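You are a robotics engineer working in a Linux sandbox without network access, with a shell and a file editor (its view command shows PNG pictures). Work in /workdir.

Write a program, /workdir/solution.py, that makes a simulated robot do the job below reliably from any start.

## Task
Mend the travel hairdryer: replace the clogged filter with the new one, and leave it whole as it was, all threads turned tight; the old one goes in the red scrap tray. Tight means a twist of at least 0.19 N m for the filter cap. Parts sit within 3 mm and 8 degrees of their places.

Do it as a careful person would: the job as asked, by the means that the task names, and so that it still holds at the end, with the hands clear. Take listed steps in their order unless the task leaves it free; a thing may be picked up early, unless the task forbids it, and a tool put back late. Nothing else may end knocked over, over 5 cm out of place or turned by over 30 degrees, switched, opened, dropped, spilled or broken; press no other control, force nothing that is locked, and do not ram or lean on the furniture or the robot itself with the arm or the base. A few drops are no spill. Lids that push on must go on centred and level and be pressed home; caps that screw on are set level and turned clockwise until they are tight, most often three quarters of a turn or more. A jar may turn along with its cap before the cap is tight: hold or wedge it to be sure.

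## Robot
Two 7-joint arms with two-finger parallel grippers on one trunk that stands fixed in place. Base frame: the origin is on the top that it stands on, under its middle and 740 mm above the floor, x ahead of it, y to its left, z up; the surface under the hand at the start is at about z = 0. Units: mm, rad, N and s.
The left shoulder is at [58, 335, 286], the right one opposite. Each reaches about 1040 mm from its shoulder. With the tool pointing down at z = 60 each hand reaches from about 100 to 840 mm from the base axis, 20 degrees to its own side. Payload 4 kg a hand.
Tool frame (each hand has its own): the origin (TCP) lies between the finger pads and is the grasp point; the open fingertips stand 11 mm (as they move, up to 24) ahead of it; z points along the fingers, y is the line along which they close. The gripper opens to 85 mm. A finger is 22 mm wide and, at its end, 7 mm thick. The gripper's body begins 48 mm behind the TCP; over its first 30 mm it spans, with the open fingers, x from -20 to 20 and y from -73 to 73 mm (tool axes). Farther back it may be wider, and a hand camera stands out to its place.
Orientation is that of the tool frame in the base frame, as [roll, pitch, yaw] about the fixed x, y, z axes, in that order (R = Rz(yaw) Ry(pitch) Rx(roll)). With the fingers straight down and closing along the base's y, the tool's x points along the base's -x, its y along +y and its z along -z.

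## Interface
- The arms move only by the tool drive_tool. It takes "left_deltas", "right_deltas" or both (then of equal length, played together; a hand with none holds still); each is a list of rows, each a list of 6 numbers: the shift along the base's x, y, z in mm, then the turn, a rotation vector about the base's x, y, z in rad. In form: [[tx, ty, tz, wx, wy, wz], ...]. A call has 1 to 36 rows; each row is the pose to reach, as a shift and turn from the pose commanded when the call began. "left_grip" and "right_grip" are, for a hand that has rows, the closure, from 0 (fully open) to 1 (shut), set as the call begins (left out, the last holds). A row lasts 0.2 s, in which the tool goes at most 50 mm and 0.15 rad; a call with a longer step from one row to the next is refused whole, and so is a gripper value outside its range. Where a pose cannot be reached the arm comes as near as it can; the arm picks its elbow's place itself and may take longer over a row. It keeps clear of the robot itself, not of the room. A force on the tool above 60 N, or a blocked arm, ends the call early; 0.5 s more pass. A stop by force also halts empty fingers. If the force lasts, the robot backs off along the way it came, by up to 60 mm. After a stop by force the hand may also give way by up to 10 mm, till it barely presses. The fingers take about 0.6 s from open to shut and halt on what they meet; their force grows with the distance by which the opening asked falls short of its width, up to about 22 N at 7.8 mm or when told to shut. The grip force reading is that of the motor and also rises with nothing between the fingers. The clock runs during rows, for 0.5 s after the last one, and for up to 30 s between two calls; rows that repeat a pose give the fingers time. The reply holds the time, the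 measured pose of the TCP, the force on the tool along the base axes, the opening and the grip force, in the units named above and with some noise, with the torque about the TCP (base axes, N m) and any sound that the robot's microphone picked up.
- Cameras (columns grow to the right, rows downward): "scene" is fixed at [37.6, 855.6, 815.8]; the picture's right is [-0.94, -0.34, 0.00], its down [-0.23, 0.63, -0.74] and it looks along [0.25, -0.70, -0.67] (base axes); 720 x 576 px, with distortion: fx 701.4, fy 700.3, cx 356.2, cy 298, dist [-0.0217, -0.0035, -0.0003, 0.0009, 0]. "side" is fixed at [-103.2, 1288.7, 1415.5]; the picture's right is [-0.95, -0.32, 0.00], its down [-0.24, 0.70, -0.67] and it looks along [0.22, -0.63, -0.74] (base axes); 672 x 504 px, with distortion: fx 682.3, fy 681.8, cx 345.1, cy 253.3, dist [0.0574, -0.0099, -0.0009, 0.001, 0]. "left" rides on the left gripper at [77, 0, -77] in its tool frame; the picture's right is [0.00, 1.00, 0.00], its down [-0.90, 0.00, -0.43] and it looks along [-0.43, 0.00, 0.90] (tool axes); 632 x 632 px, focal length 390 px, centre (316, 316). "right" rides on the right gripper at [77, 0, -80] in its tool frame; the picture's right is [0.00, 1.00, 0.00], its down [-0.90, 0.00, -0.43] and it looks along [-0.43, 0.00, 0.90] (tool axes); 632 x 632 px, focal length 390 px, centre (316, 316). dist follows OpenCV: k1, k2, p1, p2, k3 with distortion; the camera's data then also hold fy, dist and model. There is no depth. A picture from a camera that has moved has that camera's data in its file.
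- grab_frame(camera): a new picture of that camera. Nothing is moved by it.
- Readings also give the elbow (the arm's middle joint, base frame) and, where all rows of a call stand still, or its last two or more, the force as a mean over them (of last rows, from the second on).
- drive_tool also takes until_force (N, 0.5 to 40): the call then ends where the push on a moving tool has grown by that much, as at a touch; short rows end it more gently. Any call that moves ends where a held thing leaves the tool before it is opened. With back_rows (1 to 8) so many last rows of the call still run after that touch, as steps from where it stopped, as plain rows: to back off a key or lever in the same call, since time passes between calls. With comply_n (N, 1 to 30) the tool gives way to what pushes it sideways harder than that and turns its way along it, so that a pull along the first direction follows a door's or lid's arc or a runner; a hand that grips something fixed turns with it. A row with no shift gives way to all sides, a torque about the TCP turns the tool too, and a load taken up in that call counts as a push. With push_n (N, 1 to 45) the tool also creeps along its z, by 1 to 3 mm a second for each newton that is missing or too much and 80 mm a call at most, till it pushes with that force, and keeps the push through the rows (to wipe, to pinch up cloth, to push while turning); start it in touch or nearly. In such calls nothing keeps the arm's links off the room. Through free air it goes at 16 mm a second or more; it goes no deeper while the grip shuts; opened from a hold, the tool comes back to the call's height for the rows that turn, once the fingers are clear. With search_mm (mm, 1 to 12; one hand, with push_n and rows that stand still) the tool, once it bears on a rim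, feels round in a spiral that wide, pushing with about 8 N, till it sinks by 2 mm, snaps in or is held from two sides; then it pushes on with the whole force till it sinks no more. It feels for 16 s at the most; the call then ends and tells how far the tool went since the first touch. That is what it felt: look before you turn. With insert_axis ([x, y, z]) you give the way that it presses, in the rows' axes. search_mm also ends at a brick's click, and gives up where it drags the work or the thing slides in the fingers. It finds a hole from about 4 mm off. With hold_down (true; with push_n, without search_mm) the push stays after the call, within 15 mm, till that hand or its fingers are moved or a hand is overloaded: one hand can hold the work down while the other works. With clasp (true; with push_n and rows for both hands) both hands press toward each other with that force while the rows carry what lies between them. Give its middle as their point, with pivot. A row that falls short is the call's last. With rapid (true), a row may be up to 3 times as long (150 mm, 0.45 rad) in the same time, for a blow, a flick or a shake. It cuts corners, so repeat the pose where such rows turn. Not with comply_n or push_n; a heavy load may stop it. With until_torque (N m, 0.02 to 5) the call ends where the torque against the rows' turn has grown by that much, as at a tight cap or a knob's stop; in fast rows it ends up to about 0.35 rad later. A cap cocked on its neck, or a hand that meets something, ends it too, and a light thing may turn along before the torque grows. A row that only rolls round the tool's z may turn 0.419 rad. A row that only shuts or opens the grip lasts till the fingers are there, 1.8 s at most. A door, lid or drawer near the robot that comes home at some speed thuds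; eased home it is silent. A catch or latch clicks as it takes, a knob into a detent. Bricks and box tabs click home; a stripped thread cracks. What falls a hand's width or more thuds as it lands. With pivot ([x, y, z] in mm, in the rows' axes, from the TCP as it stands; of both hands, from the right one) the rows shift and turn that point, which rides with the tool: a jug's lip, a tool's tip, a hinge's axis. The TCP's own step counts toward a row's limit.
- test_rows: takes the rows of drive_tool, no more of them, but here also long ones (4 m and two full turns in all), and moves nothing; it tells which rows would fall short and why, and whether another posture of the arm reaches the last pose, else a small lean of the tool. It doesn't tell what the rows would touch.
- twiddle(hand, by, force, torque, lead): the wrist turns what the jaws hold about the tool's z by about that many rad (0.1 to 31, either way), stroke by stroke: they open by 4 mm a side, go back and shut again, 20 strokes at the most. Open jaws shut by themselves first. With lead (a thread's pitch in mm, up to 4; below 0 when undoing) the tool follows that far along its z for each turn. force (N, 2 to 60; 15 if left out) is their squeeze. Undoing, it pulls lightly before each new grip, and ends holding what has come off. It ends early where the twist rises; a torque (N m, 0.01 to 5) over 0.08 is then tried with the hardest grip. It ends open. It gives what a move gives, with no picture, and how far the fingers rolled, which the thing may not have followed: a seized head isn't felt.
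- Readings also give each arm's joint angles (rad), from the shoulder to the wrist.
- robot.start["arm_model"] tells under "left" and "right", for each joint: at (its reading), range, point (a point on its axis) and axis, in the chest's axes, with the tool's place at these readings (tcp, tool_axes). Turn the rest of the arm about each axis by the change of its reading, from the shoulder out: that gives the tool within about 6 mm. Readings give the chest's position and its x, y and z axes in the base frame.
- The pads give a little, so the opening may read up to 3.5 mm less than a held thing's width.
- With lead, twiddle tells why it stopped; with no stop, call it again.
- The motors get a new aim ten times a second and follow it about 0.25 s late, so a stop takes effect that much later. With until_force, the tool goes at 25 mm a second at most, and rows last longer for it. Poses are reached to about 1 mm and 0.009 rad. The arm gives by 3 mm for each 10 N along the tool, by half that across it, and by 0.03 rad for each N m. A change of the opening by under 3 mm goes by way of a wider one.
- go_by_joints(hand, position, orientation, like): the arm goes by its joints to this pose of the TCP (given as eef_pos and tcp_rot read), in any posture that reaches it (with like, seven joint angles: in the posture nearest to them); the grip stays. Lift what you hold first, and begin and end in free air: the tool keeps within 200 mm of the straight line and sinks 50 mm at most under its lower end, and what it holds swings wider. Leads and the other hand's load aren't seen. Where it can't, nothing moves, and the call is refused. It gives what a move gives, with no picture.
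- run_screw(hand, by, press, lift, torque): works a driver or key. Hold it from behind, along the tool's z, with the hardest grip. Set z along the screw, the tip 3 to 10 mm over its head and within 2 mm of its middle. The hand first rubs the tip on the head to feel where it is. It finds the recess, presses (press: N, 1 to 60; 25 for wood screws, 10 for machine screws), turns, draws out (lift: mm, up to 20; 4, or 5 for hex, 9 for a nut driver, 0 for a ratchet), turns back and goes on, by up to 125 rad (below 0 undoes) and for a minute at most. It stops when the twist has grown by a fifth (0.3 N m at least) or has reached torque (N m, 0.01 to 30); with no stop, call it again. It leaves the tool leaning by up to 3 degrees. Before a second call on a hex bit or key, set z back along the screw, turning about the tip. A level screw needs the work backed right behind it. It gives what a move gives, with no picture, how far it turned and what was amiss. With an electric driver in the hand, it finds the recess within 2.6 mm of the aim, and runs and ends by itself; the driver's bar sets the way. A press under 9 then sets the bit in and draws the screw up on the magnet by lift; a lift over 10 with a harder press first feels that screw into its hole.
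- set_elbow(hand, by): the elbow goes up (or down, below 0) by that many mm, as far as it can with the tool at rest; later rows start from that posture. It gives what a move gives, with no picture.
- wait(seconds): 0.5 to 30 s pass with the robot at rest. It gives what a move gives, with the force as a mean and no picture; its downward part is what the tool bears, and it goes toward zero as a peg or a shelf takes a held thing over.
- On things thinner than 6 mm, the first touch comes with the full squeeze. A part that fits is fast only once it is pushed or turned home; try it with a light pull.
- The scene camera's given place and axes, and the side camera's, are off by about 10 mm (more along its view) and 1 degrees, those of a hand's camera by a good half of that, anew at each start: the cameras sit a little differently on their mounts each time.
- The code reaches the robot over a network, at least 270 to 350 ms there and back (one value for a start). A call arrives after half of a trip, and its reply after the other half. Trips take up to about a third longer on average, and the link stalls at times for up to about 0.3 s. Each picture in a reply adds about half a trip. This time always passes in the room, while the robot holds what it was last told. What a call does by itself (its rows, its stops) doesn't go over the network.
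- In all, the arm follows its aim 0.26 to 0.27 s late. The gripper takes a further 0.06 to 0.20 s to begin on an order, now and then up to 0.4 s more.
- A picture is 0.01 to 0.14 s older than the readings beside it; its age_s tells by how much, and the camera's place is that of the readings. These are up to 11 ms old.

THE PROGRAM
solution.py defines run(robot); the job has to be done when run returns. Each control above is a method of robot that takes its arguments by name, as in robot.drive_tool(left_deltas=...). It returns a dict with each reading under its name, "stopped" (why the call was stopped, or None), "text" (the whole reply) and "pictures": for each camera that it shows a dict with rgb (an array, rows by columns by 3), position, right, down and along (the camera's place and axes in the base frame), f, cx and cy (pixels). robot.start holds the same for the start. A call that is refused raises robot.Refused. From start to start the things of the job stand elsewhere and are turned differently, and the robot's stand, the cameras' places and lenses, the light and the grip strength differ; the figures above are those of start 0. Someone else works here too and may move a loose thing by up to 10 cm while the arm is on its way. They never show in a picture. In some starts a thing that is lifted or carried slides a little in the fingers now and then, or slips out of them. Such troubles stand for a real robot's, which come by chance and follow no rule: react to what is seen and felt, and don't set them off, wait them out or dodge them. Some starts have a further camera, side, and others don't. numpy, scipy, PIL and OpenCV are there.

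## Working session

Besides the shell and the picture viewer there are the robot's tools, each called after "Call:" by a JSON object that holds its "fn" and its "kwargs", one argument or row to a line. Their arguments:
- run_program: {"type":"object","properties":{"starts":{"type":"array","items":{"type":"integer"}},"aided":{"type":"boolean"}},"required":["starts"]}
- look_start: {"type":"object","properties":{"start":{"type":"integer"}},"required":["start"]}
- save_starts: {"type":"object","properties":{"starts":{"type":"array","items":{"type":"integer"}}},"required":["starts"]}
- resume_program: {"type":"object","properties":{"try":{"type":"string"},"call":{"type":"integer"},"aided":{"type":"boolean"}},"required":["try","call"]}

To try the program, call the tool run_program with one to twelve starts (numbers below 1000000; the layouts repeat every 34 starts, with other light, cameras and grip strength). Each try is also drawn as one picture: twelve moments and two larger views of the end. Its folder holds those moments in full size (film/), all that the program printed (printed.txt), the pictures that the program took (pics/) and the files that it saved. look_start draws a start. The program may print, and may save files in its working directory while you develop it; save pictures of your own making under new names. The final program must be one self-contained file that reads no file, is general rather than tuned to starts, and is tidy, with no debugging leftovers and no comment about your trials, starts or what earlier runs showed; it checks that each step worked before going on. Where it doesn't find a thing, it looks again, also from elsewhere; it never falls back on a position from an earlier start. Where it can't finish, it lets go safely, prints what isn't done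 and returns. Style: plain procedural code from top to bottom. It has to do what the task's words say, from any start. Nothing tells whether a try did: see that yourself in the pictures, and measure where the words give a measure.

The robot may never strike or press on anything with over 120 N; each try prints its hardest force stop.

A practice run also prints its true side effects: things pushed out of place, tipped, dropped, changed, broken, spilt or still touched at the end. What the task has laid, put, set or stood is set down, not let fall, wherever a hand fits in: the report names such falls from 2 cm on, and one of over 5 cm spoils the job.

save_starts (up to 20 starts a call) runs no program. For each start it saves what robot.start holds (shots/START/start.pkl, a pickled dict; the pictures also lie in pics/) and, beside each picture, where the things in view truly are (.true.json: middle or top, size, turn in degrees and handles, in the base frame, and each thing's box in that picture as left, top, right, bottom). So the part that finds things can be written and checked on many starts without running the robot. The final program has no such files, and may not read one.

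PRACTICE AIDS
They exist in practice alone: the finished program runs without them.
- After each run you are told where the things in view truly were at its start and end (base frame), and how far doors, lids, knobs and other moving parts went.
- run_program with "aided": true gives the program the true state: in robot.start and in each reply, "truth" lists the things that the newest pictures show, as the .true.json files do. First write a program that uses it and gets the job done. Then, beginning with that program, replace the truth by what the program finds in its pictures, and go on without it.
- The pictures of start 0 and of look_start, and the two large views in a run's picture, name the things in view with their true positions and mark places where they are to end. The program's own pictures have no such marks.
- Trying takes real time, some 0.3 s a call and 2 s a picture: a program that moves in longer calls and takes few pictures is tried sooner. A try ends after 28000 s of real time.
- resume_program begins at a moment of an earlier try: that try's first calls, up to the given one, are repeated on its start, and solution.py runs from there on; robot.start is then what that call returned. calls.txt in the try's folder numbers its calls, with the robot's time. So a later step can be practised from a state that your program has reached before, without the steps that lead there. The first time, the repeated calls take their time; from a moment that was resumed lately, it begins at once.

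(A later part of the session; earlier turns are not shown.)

Call:
{"fn": "run_program", "kwargs": {
  "starts": [71234,158903,246817,333331,402266,519048,604775,688120,745519,831662,907341,987654]
}}

```text
start 71234: the program ran to its end; ended at 361 s after 148 calls; force stops 0; side effects: none; picture: runs/036_start71234/film.png
truly, at the start (base frame, mm): new filter middle [328.0, 190.0, 11.0], turned 65.0 degrees; filter cap middle [203.0, 303.0, 151.0], turned 0.0 degrees; clogged filter middle [203.0, 303.0, 149.0], turned 0.0 degrees; scrap tray top [153.0, 185.0, 4.0], turned -99.0 degrees; dryer leaflet middle [525.0, 192.0, 133.0], turned -91.0 degrees; travel dryer middle [268.0, 303.0, 77.0], turned 0.0 degrees; long pin row middle [265.0, -17.0, 14.0], turned -94.0 degrees; long pin row middle [265.0, -62.0, 14.0], turned -90.0 degrees; short pin row middle [265.0, -107.0, 14.0], turned -86.0 degrees; long pin row middle [182.0, -37.0, 14.0], turned -94.0 degrees
truly, at the end (base frame, mm): new filter middle [205.0, 304.0, 149.0], turned -38.0 degrees; filter cap middle [204.0, 303.0, 151.0], turned 4.0 degrees; clogged filter middle [151.0, 186.0, 15.0], turned -45.0 degrees; scrap tray top [153.0, 185.0, 4.0], turned -99.0 degrees; travel dryer middle [269.0, 303.0, 77.0], turned 0.0 degrees; red scrap tray middle [153.0, 185.0, 13.0], turned -99.0 degrees; dryer leaflet middle [525.0, 192.0, 133.0], turned -91.0 degrees; long pin row middle [265.0, -17.0, 14.0], turned -94.0 degrees; long pin row middle [182.0, -37.0, 14.0], turned -94.0 degrees
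Done: find the dryer, the new filter and the tray
Done: take the cap off
Done: put the clogged filter in the tray
Done: fit the new filter
Done: screw the cap on tight

start 158903: the program ran to its end; ended at 338 s after 134 calls; force stops 0; side effects: none; picture: runs/036_start158903/film.png
truly, at the start (base frame, mm): new filter middle [337.0, 218.0, 11.0], turned -110.0 degrees; filter cap middle [203.0, 303.0, 151.0], turned 0.0 degrees; clogged filter middle [203.0, 303.0, 149.0], turned 0.0 degrees; scrap tray top [175.0, 127.0, 4.0], turned -57.0 degrees; long pin row middle [265.0, -17.0, 14.0], turned -94.0 degrees; travel dryer middle [268.0, 303.0, 77.0], turned 0.0 degrees; long pin row middle [265.0, -62.0, 14.0], turned -90.0 degrees; dryer leaflet middle [573.0, 177.0, 133.0], turned -93.0 degrees; short pin row middle [265.0, -107.0, 14.0], turned -86.0 degrees; long pin row middle [182.0, -37.0, 14.0], turned -94.0 degrees; long pin row middle [265.0, -152.0, 14.0], turned -94.0 degrees; red scrap tray middle [175.0, 127.0, 13.0], turned -57.0 degrees; short pin row middle [265.0, -197.0, 14.0], turned -90.0 degrees; brush body middle [182.0, -197.0, 7.0], turned -90.0 degrees; long pin row middle [265.0, -242.0, 14.0], turned -86.0 degrees; hairbrush leaflet middle [581.0, -267.0, 133.0], turned -90.0 degrees
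truly, at the end (base frame, mm): new filter middle [205.0, 303.0, 149.0], turned -12.0 degrees; filter cap middle [204.0, 303.0, 151.0], turned 30.0 degrees; clogged filter middle [176.0, 124.0, 15.0], turned -11.0 degrees; scrap tray top [175.0, 127.0, 4.0], turned -57.0 degrees; travel dryer middle [269.0, 303.0, 77.0], turned 0.0 degrees; red scrap tray middle [175.0, 127.0, 13.0], turned -57.0 degrees; long pin row middle [265.0, -17.0, 14.0], turned -94.0 degrees; dryer leaflet middle [573.0, 177.0, 133.0], turned -93.0 degrees; long pin row middle [182.0, -37.0, 14.0], turned -94.0 degrees
Done: find the dryer, the new filter and the tray
Done: take the cap off
Done: put the clogged filter in the tray
Done: fit the new filter
Setback: the cap is not where it was
Done: screw the cap on tight

start 246817: the program ran to its end; ended at 322 s after 117 calls; force stops 0; side effects: none; picture: runs/036_start246817/film.png
truly, at the start (base frame, mm): new filter middle [271.0, 221.0, 11.0], turned 87.0 degrees; filter cap middle [203.0, 303.0, 151.0], turned 0.0 degrees; clogged filter middle [203.0, 303.0, 149.0], turned 0.0 degrees; scrap tray top [121.0, 165.0, 4.0], turned -10.0 degrees; dryer leaflet middle [557.0, 189.0, 133.0], turned -90.0 degrees; long pin row middle [265.0, -17.0, 14.0], turned -94.0 degrees; long pin row middle [265.0, -62.0, 14.0], turned -90.0 degrees; short pin row middle [265.0, -107.0, 14.0], turned -86.0 degrees; travel dryer middle [268.0, 303.0, 77.0], turned 0.0 degrees; long pin row middle [182.0, -37.0, 14.0], turned -94.0 degrees; long pin row middle [265.0, -152.0, 14.0], turned -94.0 degrees; short pin row middle [265.0, -197.0, 14.0], turned -90.0 degrees; red scrap tray middle [121.0, 165.0, 13.0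], turned -10.0 degrees; brush body middle [182.0, -197.0, 7.0], turned -90.0 degrees; long pin row middle [265.0, -242.0, 14.0], turned -86.0 degrees; hairbrush leaflet middle [581.0, -267.0, 133.0], turned -90.0 degrees
truly, at the end (base frame, mm): new filter middle [205.0, 303.0, 149.0], turned -164.0 degrees; filter cap middle [204.0, 303.0, 151.0], turned -2.0 degrees; clogged filter middle [117.0, 163.0, 15.0], turned 49.0 degrees; scrap tray top [121.0, 165.0, 4.0], turned -10.0 degrees; travel dryer middle [269.0, 303.0, 77.0], turned 0.0 degrees; red scrap tray middle [121.0, 165.0, 13.0], turned -10.0 degrees; dryer leaflet middle [557.0, 189.0, 133.0], turned -90.0 degrees; long pin row middle [265.0, -17.0, 14.0], turned -94.0 degrees; long pin row middle [182.0, -37.0, 14.0], turned -94.0 degrees
Done: find the dryer, the new filter and the tray
Done: take the cap off
Done: put the clogged filter in the tray
Done: fit the new filter
Done: screw the cap on tight

start 333331: the program ran to its end; ended at 335 s after 135 calls; force stops 0; side effects: none; picture: runs/036_start333331/film.png
truly, at the start (base frame, mm): new filter middle [373.0, 196.0, 11.0], turned 161.0 degrees; filter cap middle [203.0, 303.0, 151.0], turned 0.0 degrees; clogged filter middle [203.0, 303.0, 149.0], turned 0.0 degrees; scrap tray top [183.0, 104.0, 4.0], turned 171.0 degrees; travel dryer middle [268.0, 303.0, 77.0], turned 0.0 degrees; long pin row middle [265.0, -17.0, 14.0], turned -94.0 degrees; long pin row middle [265.0, -62.0, 14.0], turned -90.0 degrees; short pin row middle [265.0, -107.0, 14.0], turned -86.0 degrees; dryer leaflet middle [576.0, 188.0, 133.0], turned -89.0 degrees; long pin row middle [265.0, -152.0, 14.0], turned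 -94.0 degrees; long pin row middle [182.0, -37.0, 14.0], turned -94.0 degrees; red scrap tray middle [183.0, 104.0, 13.0], turned 171.0 degrees; short pin row middle [265.0, -197.0, 14.0], turned -90.0 degrees; brush body middle [182.0, -197.0, 7.0], turned -90.0 degrees; hairbrush leaflet middle [581.0, -267.0, 133.0], turned -90.0 degrees; long pin row middle [265.0, -242.0, 14.0], turned -86.0 degrees
truly, at the end (base frame, mm): new filter middle [205.0, 303.0, 149.0], turned 144.0 degrees; filter cap middle [204.0, 303.0, 151.0], turned 1.0 degrees; clogged filter middle [185.0, 103.0, 15.0], turned 31.0 degrees; scrap tray top [183.0, 104.0, 4.0], turned 171.0 degrees; travel dryer middle [269.0, 303.0, 77.0], turned 0.0 degrees; red scrap tray middle [183.0, 104.0, 13.0], turned 171.0 degrees; long pin row middle [265.0, -17.0, 14.0], turned -94.0 degrees; dryer leaflet middle [576.0, 188.0, 133.0], turned -89.0 degrees; long pin row middle [182.0, -37.0, 14.0], turned -94.0 degrees
Done: find the dryer, the new filter and the tray
Done: take the cap off
Done: put the clogged filter in the tray
Done: fit the new filter
Done: screw the cap on tight

start 402266: the program ran to its end; ended at 326 s after 125 calls; force stops 0; side effects: none; picture: runs/036_start402266/film.png
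truly, at the start (base frame, mm): new filter middle [272.0, 171.0, 11.0], turned -93.0 degrees; filter cap middle [203.0, 303.0, 151.0], turned 0.0 degrees; clogged filter middle [203.0, 303.0, 149.0], turned 0.0 degrees; scrap tray top [141.0, 190.0, 4.0], turned -109.0 degrees; travel dryer middle [268.0, 303.0, 77.0], turned 0.0 degrees; long pin row middle [265.0, -17.0, 14.0], turned -94.0 degrees; dryer leaflet middle [568.0, 190.0, 133.0], turned -90.0 degrees; long pin row middle [265.0, -62.0, 14.0], turned -90.0 degrees; short pin row middle [265.0, -107.0, 14.0], turned -86.0 degrees; long pin row middle [182.0, -37.0, 14.0], turned -94.0 degrees; long pin row middle [265.0, -152.0, 14.0], turned -94.0 degrees; short pin row middle [265.0, -197.0, 14.0], turned -90.0 degrees; red scrap tray middle [141.0, 190.0, 13.0], turned -109.0 degrees; brush body middle [182.0, -197.0, 7.0], turned -90.0 degrees; long pin row middle [265.0, -242.0, 14.0], turned -86.0 degrees; hairbrush leaflet middle [581.0, -267.0, 133.0], turned -90.0 degrees
truly, at the end (base frame, mm): new filter middle [204.0, 304.0, 149.0], turned -105.0 degrees; filter cap middle [204.0, 303.0, 151.0], turned 6.0 degrees; clogged filter middle [139.0, 188.0, 15.0], turned -27.0 degrees; scrap tray top [142.0, 190.0, 4.0], turned -109.0 degrees; travel dryer middle [269.0, 303.0, 77.0], turned 0.0 degrees; red scrap tray middle [142.0, 190.0, 13.0], turned -109.0 degrees; dryer leaflet middle [568.0, 190.0, 133.0], turned -90.0 degrees; long pin row middle [265.0, -17.0, 14.0], turned -94.0 degrees; long pin row middle [182.0, -37.0, 14.0], turned -94.0 degrees
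Done: find the dryer, the new filter and the tray
Done: take the cap off
Done: put the clogged filter in the tray
Done: fit the new filter
Done: screw the cap on tight

start 519048: the program ran to its end; ended at 325 s after 122 calls; force stops 0; side effects: none; picture: runs/036_start519048/film.png
truly, at the start (base frame, mm): new filter middle [328.0, 190.0, 11.0], turned 65.0 degrees; filter cap middle [203.0, 303.0, 151.0], turned 0.0 degrees; clogged filter middle [203.0, 303.0, 149.0], turned 0.0 degrees; scrap tray top [153.0, 185.0, 4.0], turned -99.0 degrees; travel dryer middle [268.0, 303.0, 77.0], turned 0.0 degrees; long pin row middle [265.0, -17.0, 14.0], turned -94.0 degrees; dryer leaflet middle [525.0, 192.0, 133.0], turned -91.0 degrees; long pin row middle [265.0, -62.0, 14.0], turned -90.0 degrees; short pin row middle [265.0, -107.0, 14.0], turned -86.0 degrees; long pin row middle [265.0, -152.0, 14.0], turned -94.0 degrees; long pin row middle [182.0, -37.0, 14.0], turned -94.0 degrees; short pin row middle [265.0, -197.0, 14.0], turned -90.0 degrees; brush body middle [182.0, -197.0, 7.0], turned -90.0 degrees; hairbrush leaflet middle [581.0, -267.0, 133.0], turned -90.0 degrees; long pin row middle [265.0, -242.0, 14.0], turned -86.0 degrees; red scrap tray middle [153.0, 185.0, 13.0], turned -99.0 degrees
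truly, at the end (base frame, mm): new filter middle [205.0, 304.0, 149.0], turned -35.0 degrees; filter cap middle [204.0, 304.0, 151.0], turned 3.0 degrees; clogged filter middle [153.0, 184.0, 15.0], turned -44.0 degrees; scrap tray top [153.0, 185.0, 4.0], turned -99.0 degrees; travel dryer middle [269.0, 303.0, 77.0], turned 0.0 degrees; red scrap tray middle [153.0, 185.0, 13.0], turned -99.0 degrees; dryer leaflet middle [525.0, 192.0, 133.0], turned -91.0 degrees; long pin row middle [265.0, -17.0, 14.0], turned -94.0 degrees; long pin row middle [182.0, -37.0, 14.0], turned -94.0 degrees
Done: find the dryer, the new filter and the tray
Done: take the cap off
Done: put the clogged filter in the tray
Done: fit the new filter
Done: screw the cap on tight

start 604775: the program ran to its end; ended at 426 s after 190 calls; force stops 0; side effects: none; picture: runs/036_start604775/film.png
truly, at the start (base frame, mm): new filter middle [212.0, 383.0, 11.0], turned 142.0 degrees; filter cap middle [153.0, 553.0, 151.0], turned 0.0 degrees; clogged filter middle [153.0, 553.0, 149.0], turned 0.0 degrees; scrap tray top [42.0, 504.0, 4.0], turned 180.0 degrees; hairbrush leaflet middle [531.0, -17.0, 133.0], turned -90.0 degrees; travel dryer middle [218.0, 553.0, 77.0], turned 0.0 degrees; short pin row middle [215.0, 53.0, 14.0], turned -90.0 degrees; long pin row middle [215.0, 98.0, 14.0], turned -94.0 degrees; long pin row middle [215.0, 8.0, 14.0], turned -86.0 degrees; short pin row middle [215.0, 143.0, 14.0], turned -86.0 degrees; long pin row middle [215.0, 188.0, 14.0], turned -90.0 degrees; brush grip middle [213.0, -85.0, 9.0], turned -85.0 degrees; long pin row middle [215.0, 233.0, 14.0], turned -94.0 degrees; brush body middle [132.0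, 53.0, 7.0], turned -90.0 degrees; red scrap tray middle [42.0, 504.0, 13.0], turned 180.0 degrees; long pin row middle [132.0, 213.0, 14.0], turned -94.0 degrees
truly, at the end (base frame, mm): new filter middle [153.0, 553.0, 149.0], turned -66.0 degrees; filter cap middle [153.0, 553.0, 151.0], turned 0.0 degrees; clogged filter middle [39.0, 502.0, 15.0], turned 45.0 degrees; scrap tray top [42.0, 504.0, 4.0], turned 180.0 degrees; travel dryer middle [218.0, 553.0, 77.0], turned 1.0 degrees; red scrap tray middle [42.0, 504.0, 13.0], turned 180.0 degrees; peg block middle [207.0, -192.0, 10.0], turned -90.0 degrees; long pin row middle [215.0, 233.0, 14.0], turned -94.0 degrees; dryer leaflet middle [520.0, 430.0, 133.0], turned -94.0 degrees; long pin row middle [132.0, 213.0, 14.0], turned -94.0 degrees
Done: find the dryer, the new filter and the tray
Done: take the cap off
Done: put the clogged filter in the tray
Setback: the new filter has to be taken again from straight above
Done: fit the new filter
Done: screw the cap on tight

start 688120: the program ran to its end; ended at 310 s after 113 calls; force stops 0; side effects: none; picture: runs/036_start688120/film.png
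truly, at the start (base frame, mm): new filter middle [351.0, 190.0, 11.0], turned 134.0 degrees; filter cap middle [203.0, 303.0, 151.0], turned 0.0 degrees; clogged filter middle [203.0, 303.0, 149.0], turned 0.0 degrees; scrap tray top [203.0, 124.0, 4.0], turned 52.0 degrees; dryer leaflet middle [555.0, 181.0, 133.0], turned -90.0 degrees; travel dryer middle [268.0, 303.0, 77.0], turned 0.0 degrees; long pin row middle [265.0, -17.0, 14.0], turned -94.0 degrees; long pin row middle [265.0, -62.0, 14.0], turned -90.0 degrees; hairbrush leaflet middle [581.0, -267.0, 133.0], turned -90.0 degrees; short pin row middle [265.0, -107.0, 14.0], turned -86.0 degrees; long pin row middle [265.0, -152.0, 14.0], turned -94.0 degrees
truly, at the end (base frame, mm): new filter middle [205.0, 303.0, 149.0], turned 26.0 degrees; filter cap middle [204.0, 303.0, 151.0], turned 0.0 degrees; clogged filter middle [204.0, 125.0, 15.0], turned 76.0 degrees; scrap tray top [203.0, 124.0, 4.0], turned 52.0 degrees; travel dryer middle [269.0, 304.0, 77.0], turned 0.0 degrees; red scrap tray middle [203.0, 124.0, 13.0], turned 52.0 degrees; dryer leaflet middle [555.0, 181.0, 133.0], turned -90.0 degrees; long pin row middle [265.0, -17.0, 14.0], turned -94.0 degrees; long pin row middle [182.0, -37.0, 14.0], turned -94.0 degrees
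Done: find the dryer, the new filter and the tray
Done: take the cap off
Done: put the clogged filter in the tray
Done: fit the new filter
Done: screw the cap on tight

start 745519: the program ran to its end; ended at 413 s after 177 calls; force stops 0; side effects: none; picture: runs/036_start745519/film.png
truly, at the start (base frame, mm): new filter middle [165.0, 219.0, 11.0], turned 170.0 degrees; filter cap middle [203.0, 303.0, 151.0], turned 0.0 degrees; clogged filter middle [203.0, 303.0, 149.0], turned 0.0 degrees; scrap tray top [175.0, 101.0, 4.0], turned -87.0 degrees; dryer leaflet middle [508.0, 188.0, 133.0], turned -88.0 degrees; travel dryer middle [268.0, 303.0, 77.0], turned 0.0 degrees; long pin row middle [265.0, -17.0, 14.0], turned -94.0 degrees; long pin row middle [265.0, -62.0, 14.0], turned -90.0 degrees; red scrap tray middle [175.0, 101.0, 13.0], turned -87.0 degrees; short pin row middle [265.0, -107.0, 14.0], turned -86.0 degrees; long pin row middle [182.0, -37.0, 14.0], turned -94.0 degrees; long pin row middle [265.0, -152.0, 14.0], turned -94.0 degrees
truly, at the end (base frame, mm): new filter middle [205.0, 303.0, 149.0], turned 10.0 degrees; filter cap middle [204.0, 303.0, 151.0], turned -148.0 degrees; clogged filter middle [174.0, 102.0, 15.0], turned -41.0 degrees; scrap tray top [175.0, 101.0, 4.0], turned -87.0 degrees; travel dryer middle [269.0, 304.0, 77.0], turned 0.0 degrees; red scrap tray middle [175.0, 101.0, 13.0], turned -87.0 degrees; dryer leaflet middle [508.0, 188.0, 133.0], turned -88.0 degrees; long pin row middle [265.0, -17.0, 14.0], turned -94.0 degrees; long pin row middle [182.0, -37.0, 14.0], turned -94.0 degrees
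Done: find the dryer, the new filter and the tray
Done: take the cap off
Done: put the clogged filter in the tray
Done: fit the new filter
Setback: the cap is not where it was
Done: screw the cap on tight

start 831662: the program ran to its end; ended at 329 s after 117 calls; force stops 0; side effects: none; picture: runs/036_start831662/film.png
truly, at the start (base frame, mm): new filter middle [199.0, 65.0, 11.0], turned 36.0 degrees; filter cap middle [203.0, 303.0, 151.0], turned 0.0 degrees; clogged filter middle [203.0, 303.0, 149.0], turned 0.0 degrees; scrap tray top [196.0, 178.0, 4.0], turned -14.0 degrees; dryer leaflet middle [581.0, 183.0, 133.0], turned -90.0 degrees; travel dryer middle [268.0, 303.0, 77.0], turned 0.0 degrees; long pin row middle [265.0, -17.0, 14.0], turned -94.0 degrees; long pin row middle [265.0, -62.0, 14.0], turned -90.0 degrees; short pin row middle [265.0, -107.0, 14.0], turned -86.0 degrees
truly, at the end (base frame, mm): new filter middle [205.0, 304.0, 149.0], turned 8.0 degrees; filter cap middle [204.0, 303.0, 151.0], turned 7.0 degrees; clogged filter middle [194.0, 178.0, 15.0], turned 8.0 degrees; scrap tray top [196.0, 178.0, 4.0], turned -14.0 degrees; travel dryer middle [269.0, 304.0, 77.0], turned 0.0 degrees; red scrap tray middle [196.0, 178.0, 13.0], turned -14.0 degrees; long pin row middle [265.0, -17.0, 14.0], turned -94.0 degrees; dryer leaflet middle [581.0, 183.0, 133.0], turned -90.0 degrees; long pin row middle [182.0, -37.0, 14.0], turned -94.0 degrees
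Done: find the dryer, the new filter and the tray
Done: take the cap off
Done: put the clogged filter in the tray
Done: fit the new filter
Done: screw the cap on tight

start 907341: the program ran to its end; ended at 389 s after 151 calls; force stops 0; side effects: none; picture: runs/036_start907341/film.png
truly, at the start (base frame, mm): new filter middle [212.0, 383.0, 11.0], turned 142.0 degrees; filter cap middle [153.0, 553.0, 151.0], turned 0.0 degrees; clogged filter middle [153.0, 553.0, 149.0], turned 0.0 degrees; scrap tray top [42.0, 504.0, 4.0], turned 180.0 degrees; hairbrush leaflet middle [531.0, -17.0, 133.0], turned -90.0 degrees; travel dryer middle [218.0, 553.0, 77.0], turned 0.0 degrees; long pin row middle [215.0, 8.0, 14.0], turned -86.0 degrees; short pin row middle [215.0, 53.0, 14.0], turned -90.0 degrees; long pin row middle [215.0, 98.0, 14.0], turned -94.0 degrees; brush grip middle [213.0, -85.0, 9.0], turned -85.0 degrees; short pin row middle [215.0, 143.0, 14.0], turned -86.0 degrees; red scrap tray middle [42.0, 504.0, 13.0], turned 180.0 degrees; long pin row middle [215.0, 188.0, 14.0], turned -90.0 degrees; brush body middle [132.0, 53.0, 7.0], turned -90.0 degrees; peg block middle [207.0, -192.0, 10.0], turned -90.0 degrees; long pin row middle [215.0, 233.0, 14.0], turned -94.0 degrees
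truly, at the end (base frame, mm): new filter middle [154.0, 554.0, 149.0], turned 138.0 degrees; filter cap middle [154.0, 553.0, 151.0], turned 0.0 degrees; clogged filter middle [44.0, 503.0, 15.0], turned 44.0 degrees; scrap tray top [42.0, 504.0, 4.0], turned 180.0 degrees; travel dryer middle [219.0, 553.0, 77.0], turned 0.0 degrees; red scrap tray middle [42.0, 504.0, 13.0], turned 180.0 degrees; peg block middle [207.0, -192.0, 10.0], turned -90.0 degrees; long pin row middle [215.0, 233.0, 14.0], turned -94.0 degrees; dryer leaflet middle [520.0, 430.0, 133.0], turned -94.0 degrees; long pin row middle [132.0, 213.0, 14.0], turned -94.0 degrees
Done: find the dryer, the new filter and the tray
Done: take the cap off
Done: put the clogged filter in the tray
Setback: the new filter is not where it was
Setback: the new filter has to be taken again from straight above
Done: fit the new filter
Done: screw the cap on tight

start 987654: the program ran to its end; ended at 349 s after 134 calls; force stops 0; side effects: none; picture: runs/036_start987654/film.png
truly, at the start (base frame, mm): new filter middle [199.0, 65.0, 11.0], turned 36.0 degrees; filter cap middle [203.0, 303.0, 151.0], turned 0.0 degrees; clogged filter middle [203.0, 303.0, 149.0], turned 0.0 degrees; scrap tray top [196.0, 178.0, 4.0], turned -14.0 degrees; dryer leaflet middle [581.0, 183.0, 133.0], turned -90.0 degrees; long pin row middle [265.0, -17.0, 14.0], turned -94.0 degrees; long pin row middle [265.0, -62.0, 14.0], turned -90.0 degrees; travel dryer middle [268.0, 303.0, 77.0], turned 0.0 degrees; short pin row middle [265.0, -107.0, 14.0], turned -86.0 degrees; long pin row middle [182.0, -37.0, 14.0], turned -94.0 degrees; red scrap tray middle [196.0, 178.0, 13.0],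 turned -14.0 degrees; long pin row middle [265.0, -152.0, 14.0], turned -94.0 degrees; short pin row middle [265.0, -197.0, 14.0], turned -90.0 degrees; brush body middle [182.0, -197.0, 7.0], turned -90.0 degrees
truly, at the end (base frame, mm): new filter middle [204.0, 304.0, 149.0], turned 7.0 degrees; filter cap middle [204.0, 304.0, 151.0], turned 73.0 degrees; clogged filter middle [196.0, 178.0, 15.0], turned 3.0 degrees; scrap tray top [196.0, 178.0, 4.0], turned -14.0 degrees; travel dryer middle [269.0, 303.0, 77.0], turned 0.0 degrees; red scrap tray middle [196.0, 178.0, 13.0], turned -14.0 degrees; long pin row middle [265.0, -17.0, 14.0], turned -94.0 degrees; dryer leaflet middle [581.0, 183.0, 133.0], turned -90.0 degrees; long pin row middle [182.0, -37.0, 14.0], turned -94.0 degrees
Done: find the dryer, the new filter and the tray
Done: take the cap off
Done: put the clogged filter in the tray
Done: fit the new filter
Setback: the cap is not where it was
Done: screw the cap on tight
```

```bash
cd /workdir && cmp prog.py solution.py && echo same; for d in runs/03[456]_start*; do cmp -s $d/solution.py solution.py || echo "differs $d"; done
echo "tries: $(ls -d runs/03[456]_start* | wc -l)"
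echo "done tight: $(grep -l 'Done: screw the cap on tight' runs/03[456]_start*/printed.txt | wc -l)"
echo "not done: $(grep -l 'Not done' runs/03[456]_start*/printed.txt | wc -l)"
cat runs/03[456]_start*/printed.txt | grep Setback | sort | uniq -c
echo "not where: $(grep -l 'not where it was' runs/03[456]_start*/printed.txt | wc -l)"
echo "regrasp: $(grep -l 'taken again' runs/03[456]_start*/printed.txt | wc -l)"
```

```text
same
tries: 36
done tight: 36
not done: 0
      2 Setback: the cap has to be taken again from straight above
      6 Setback: the cap is not where it was
      6 Setback: the new filter has to be taken again from straight above
      5 Setback: the new filter is not where it was
not where: 11
regrasp: 8
```

View /workdir/runs/036_start745519/film.png

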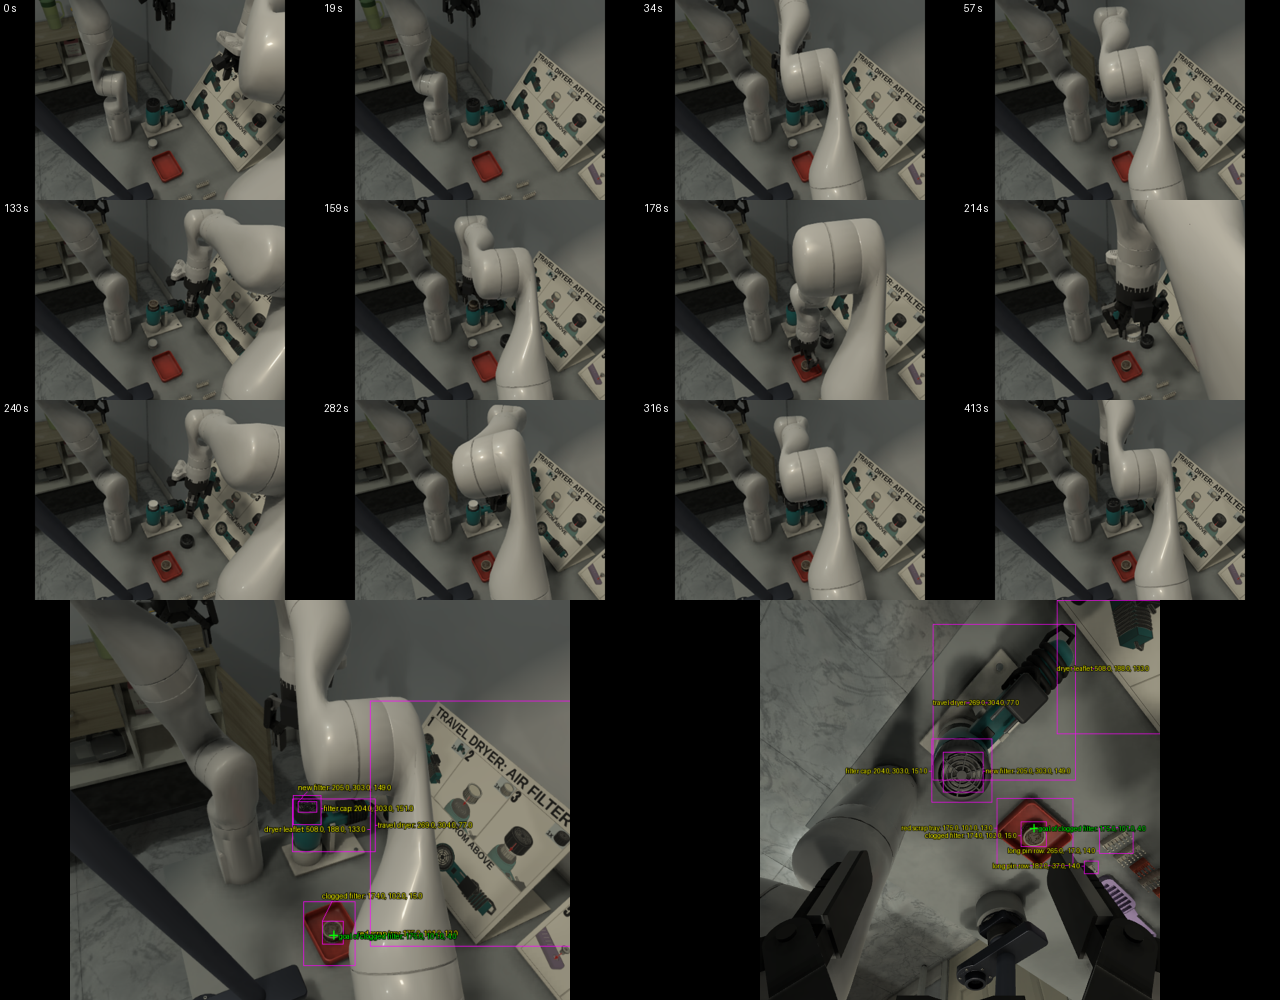

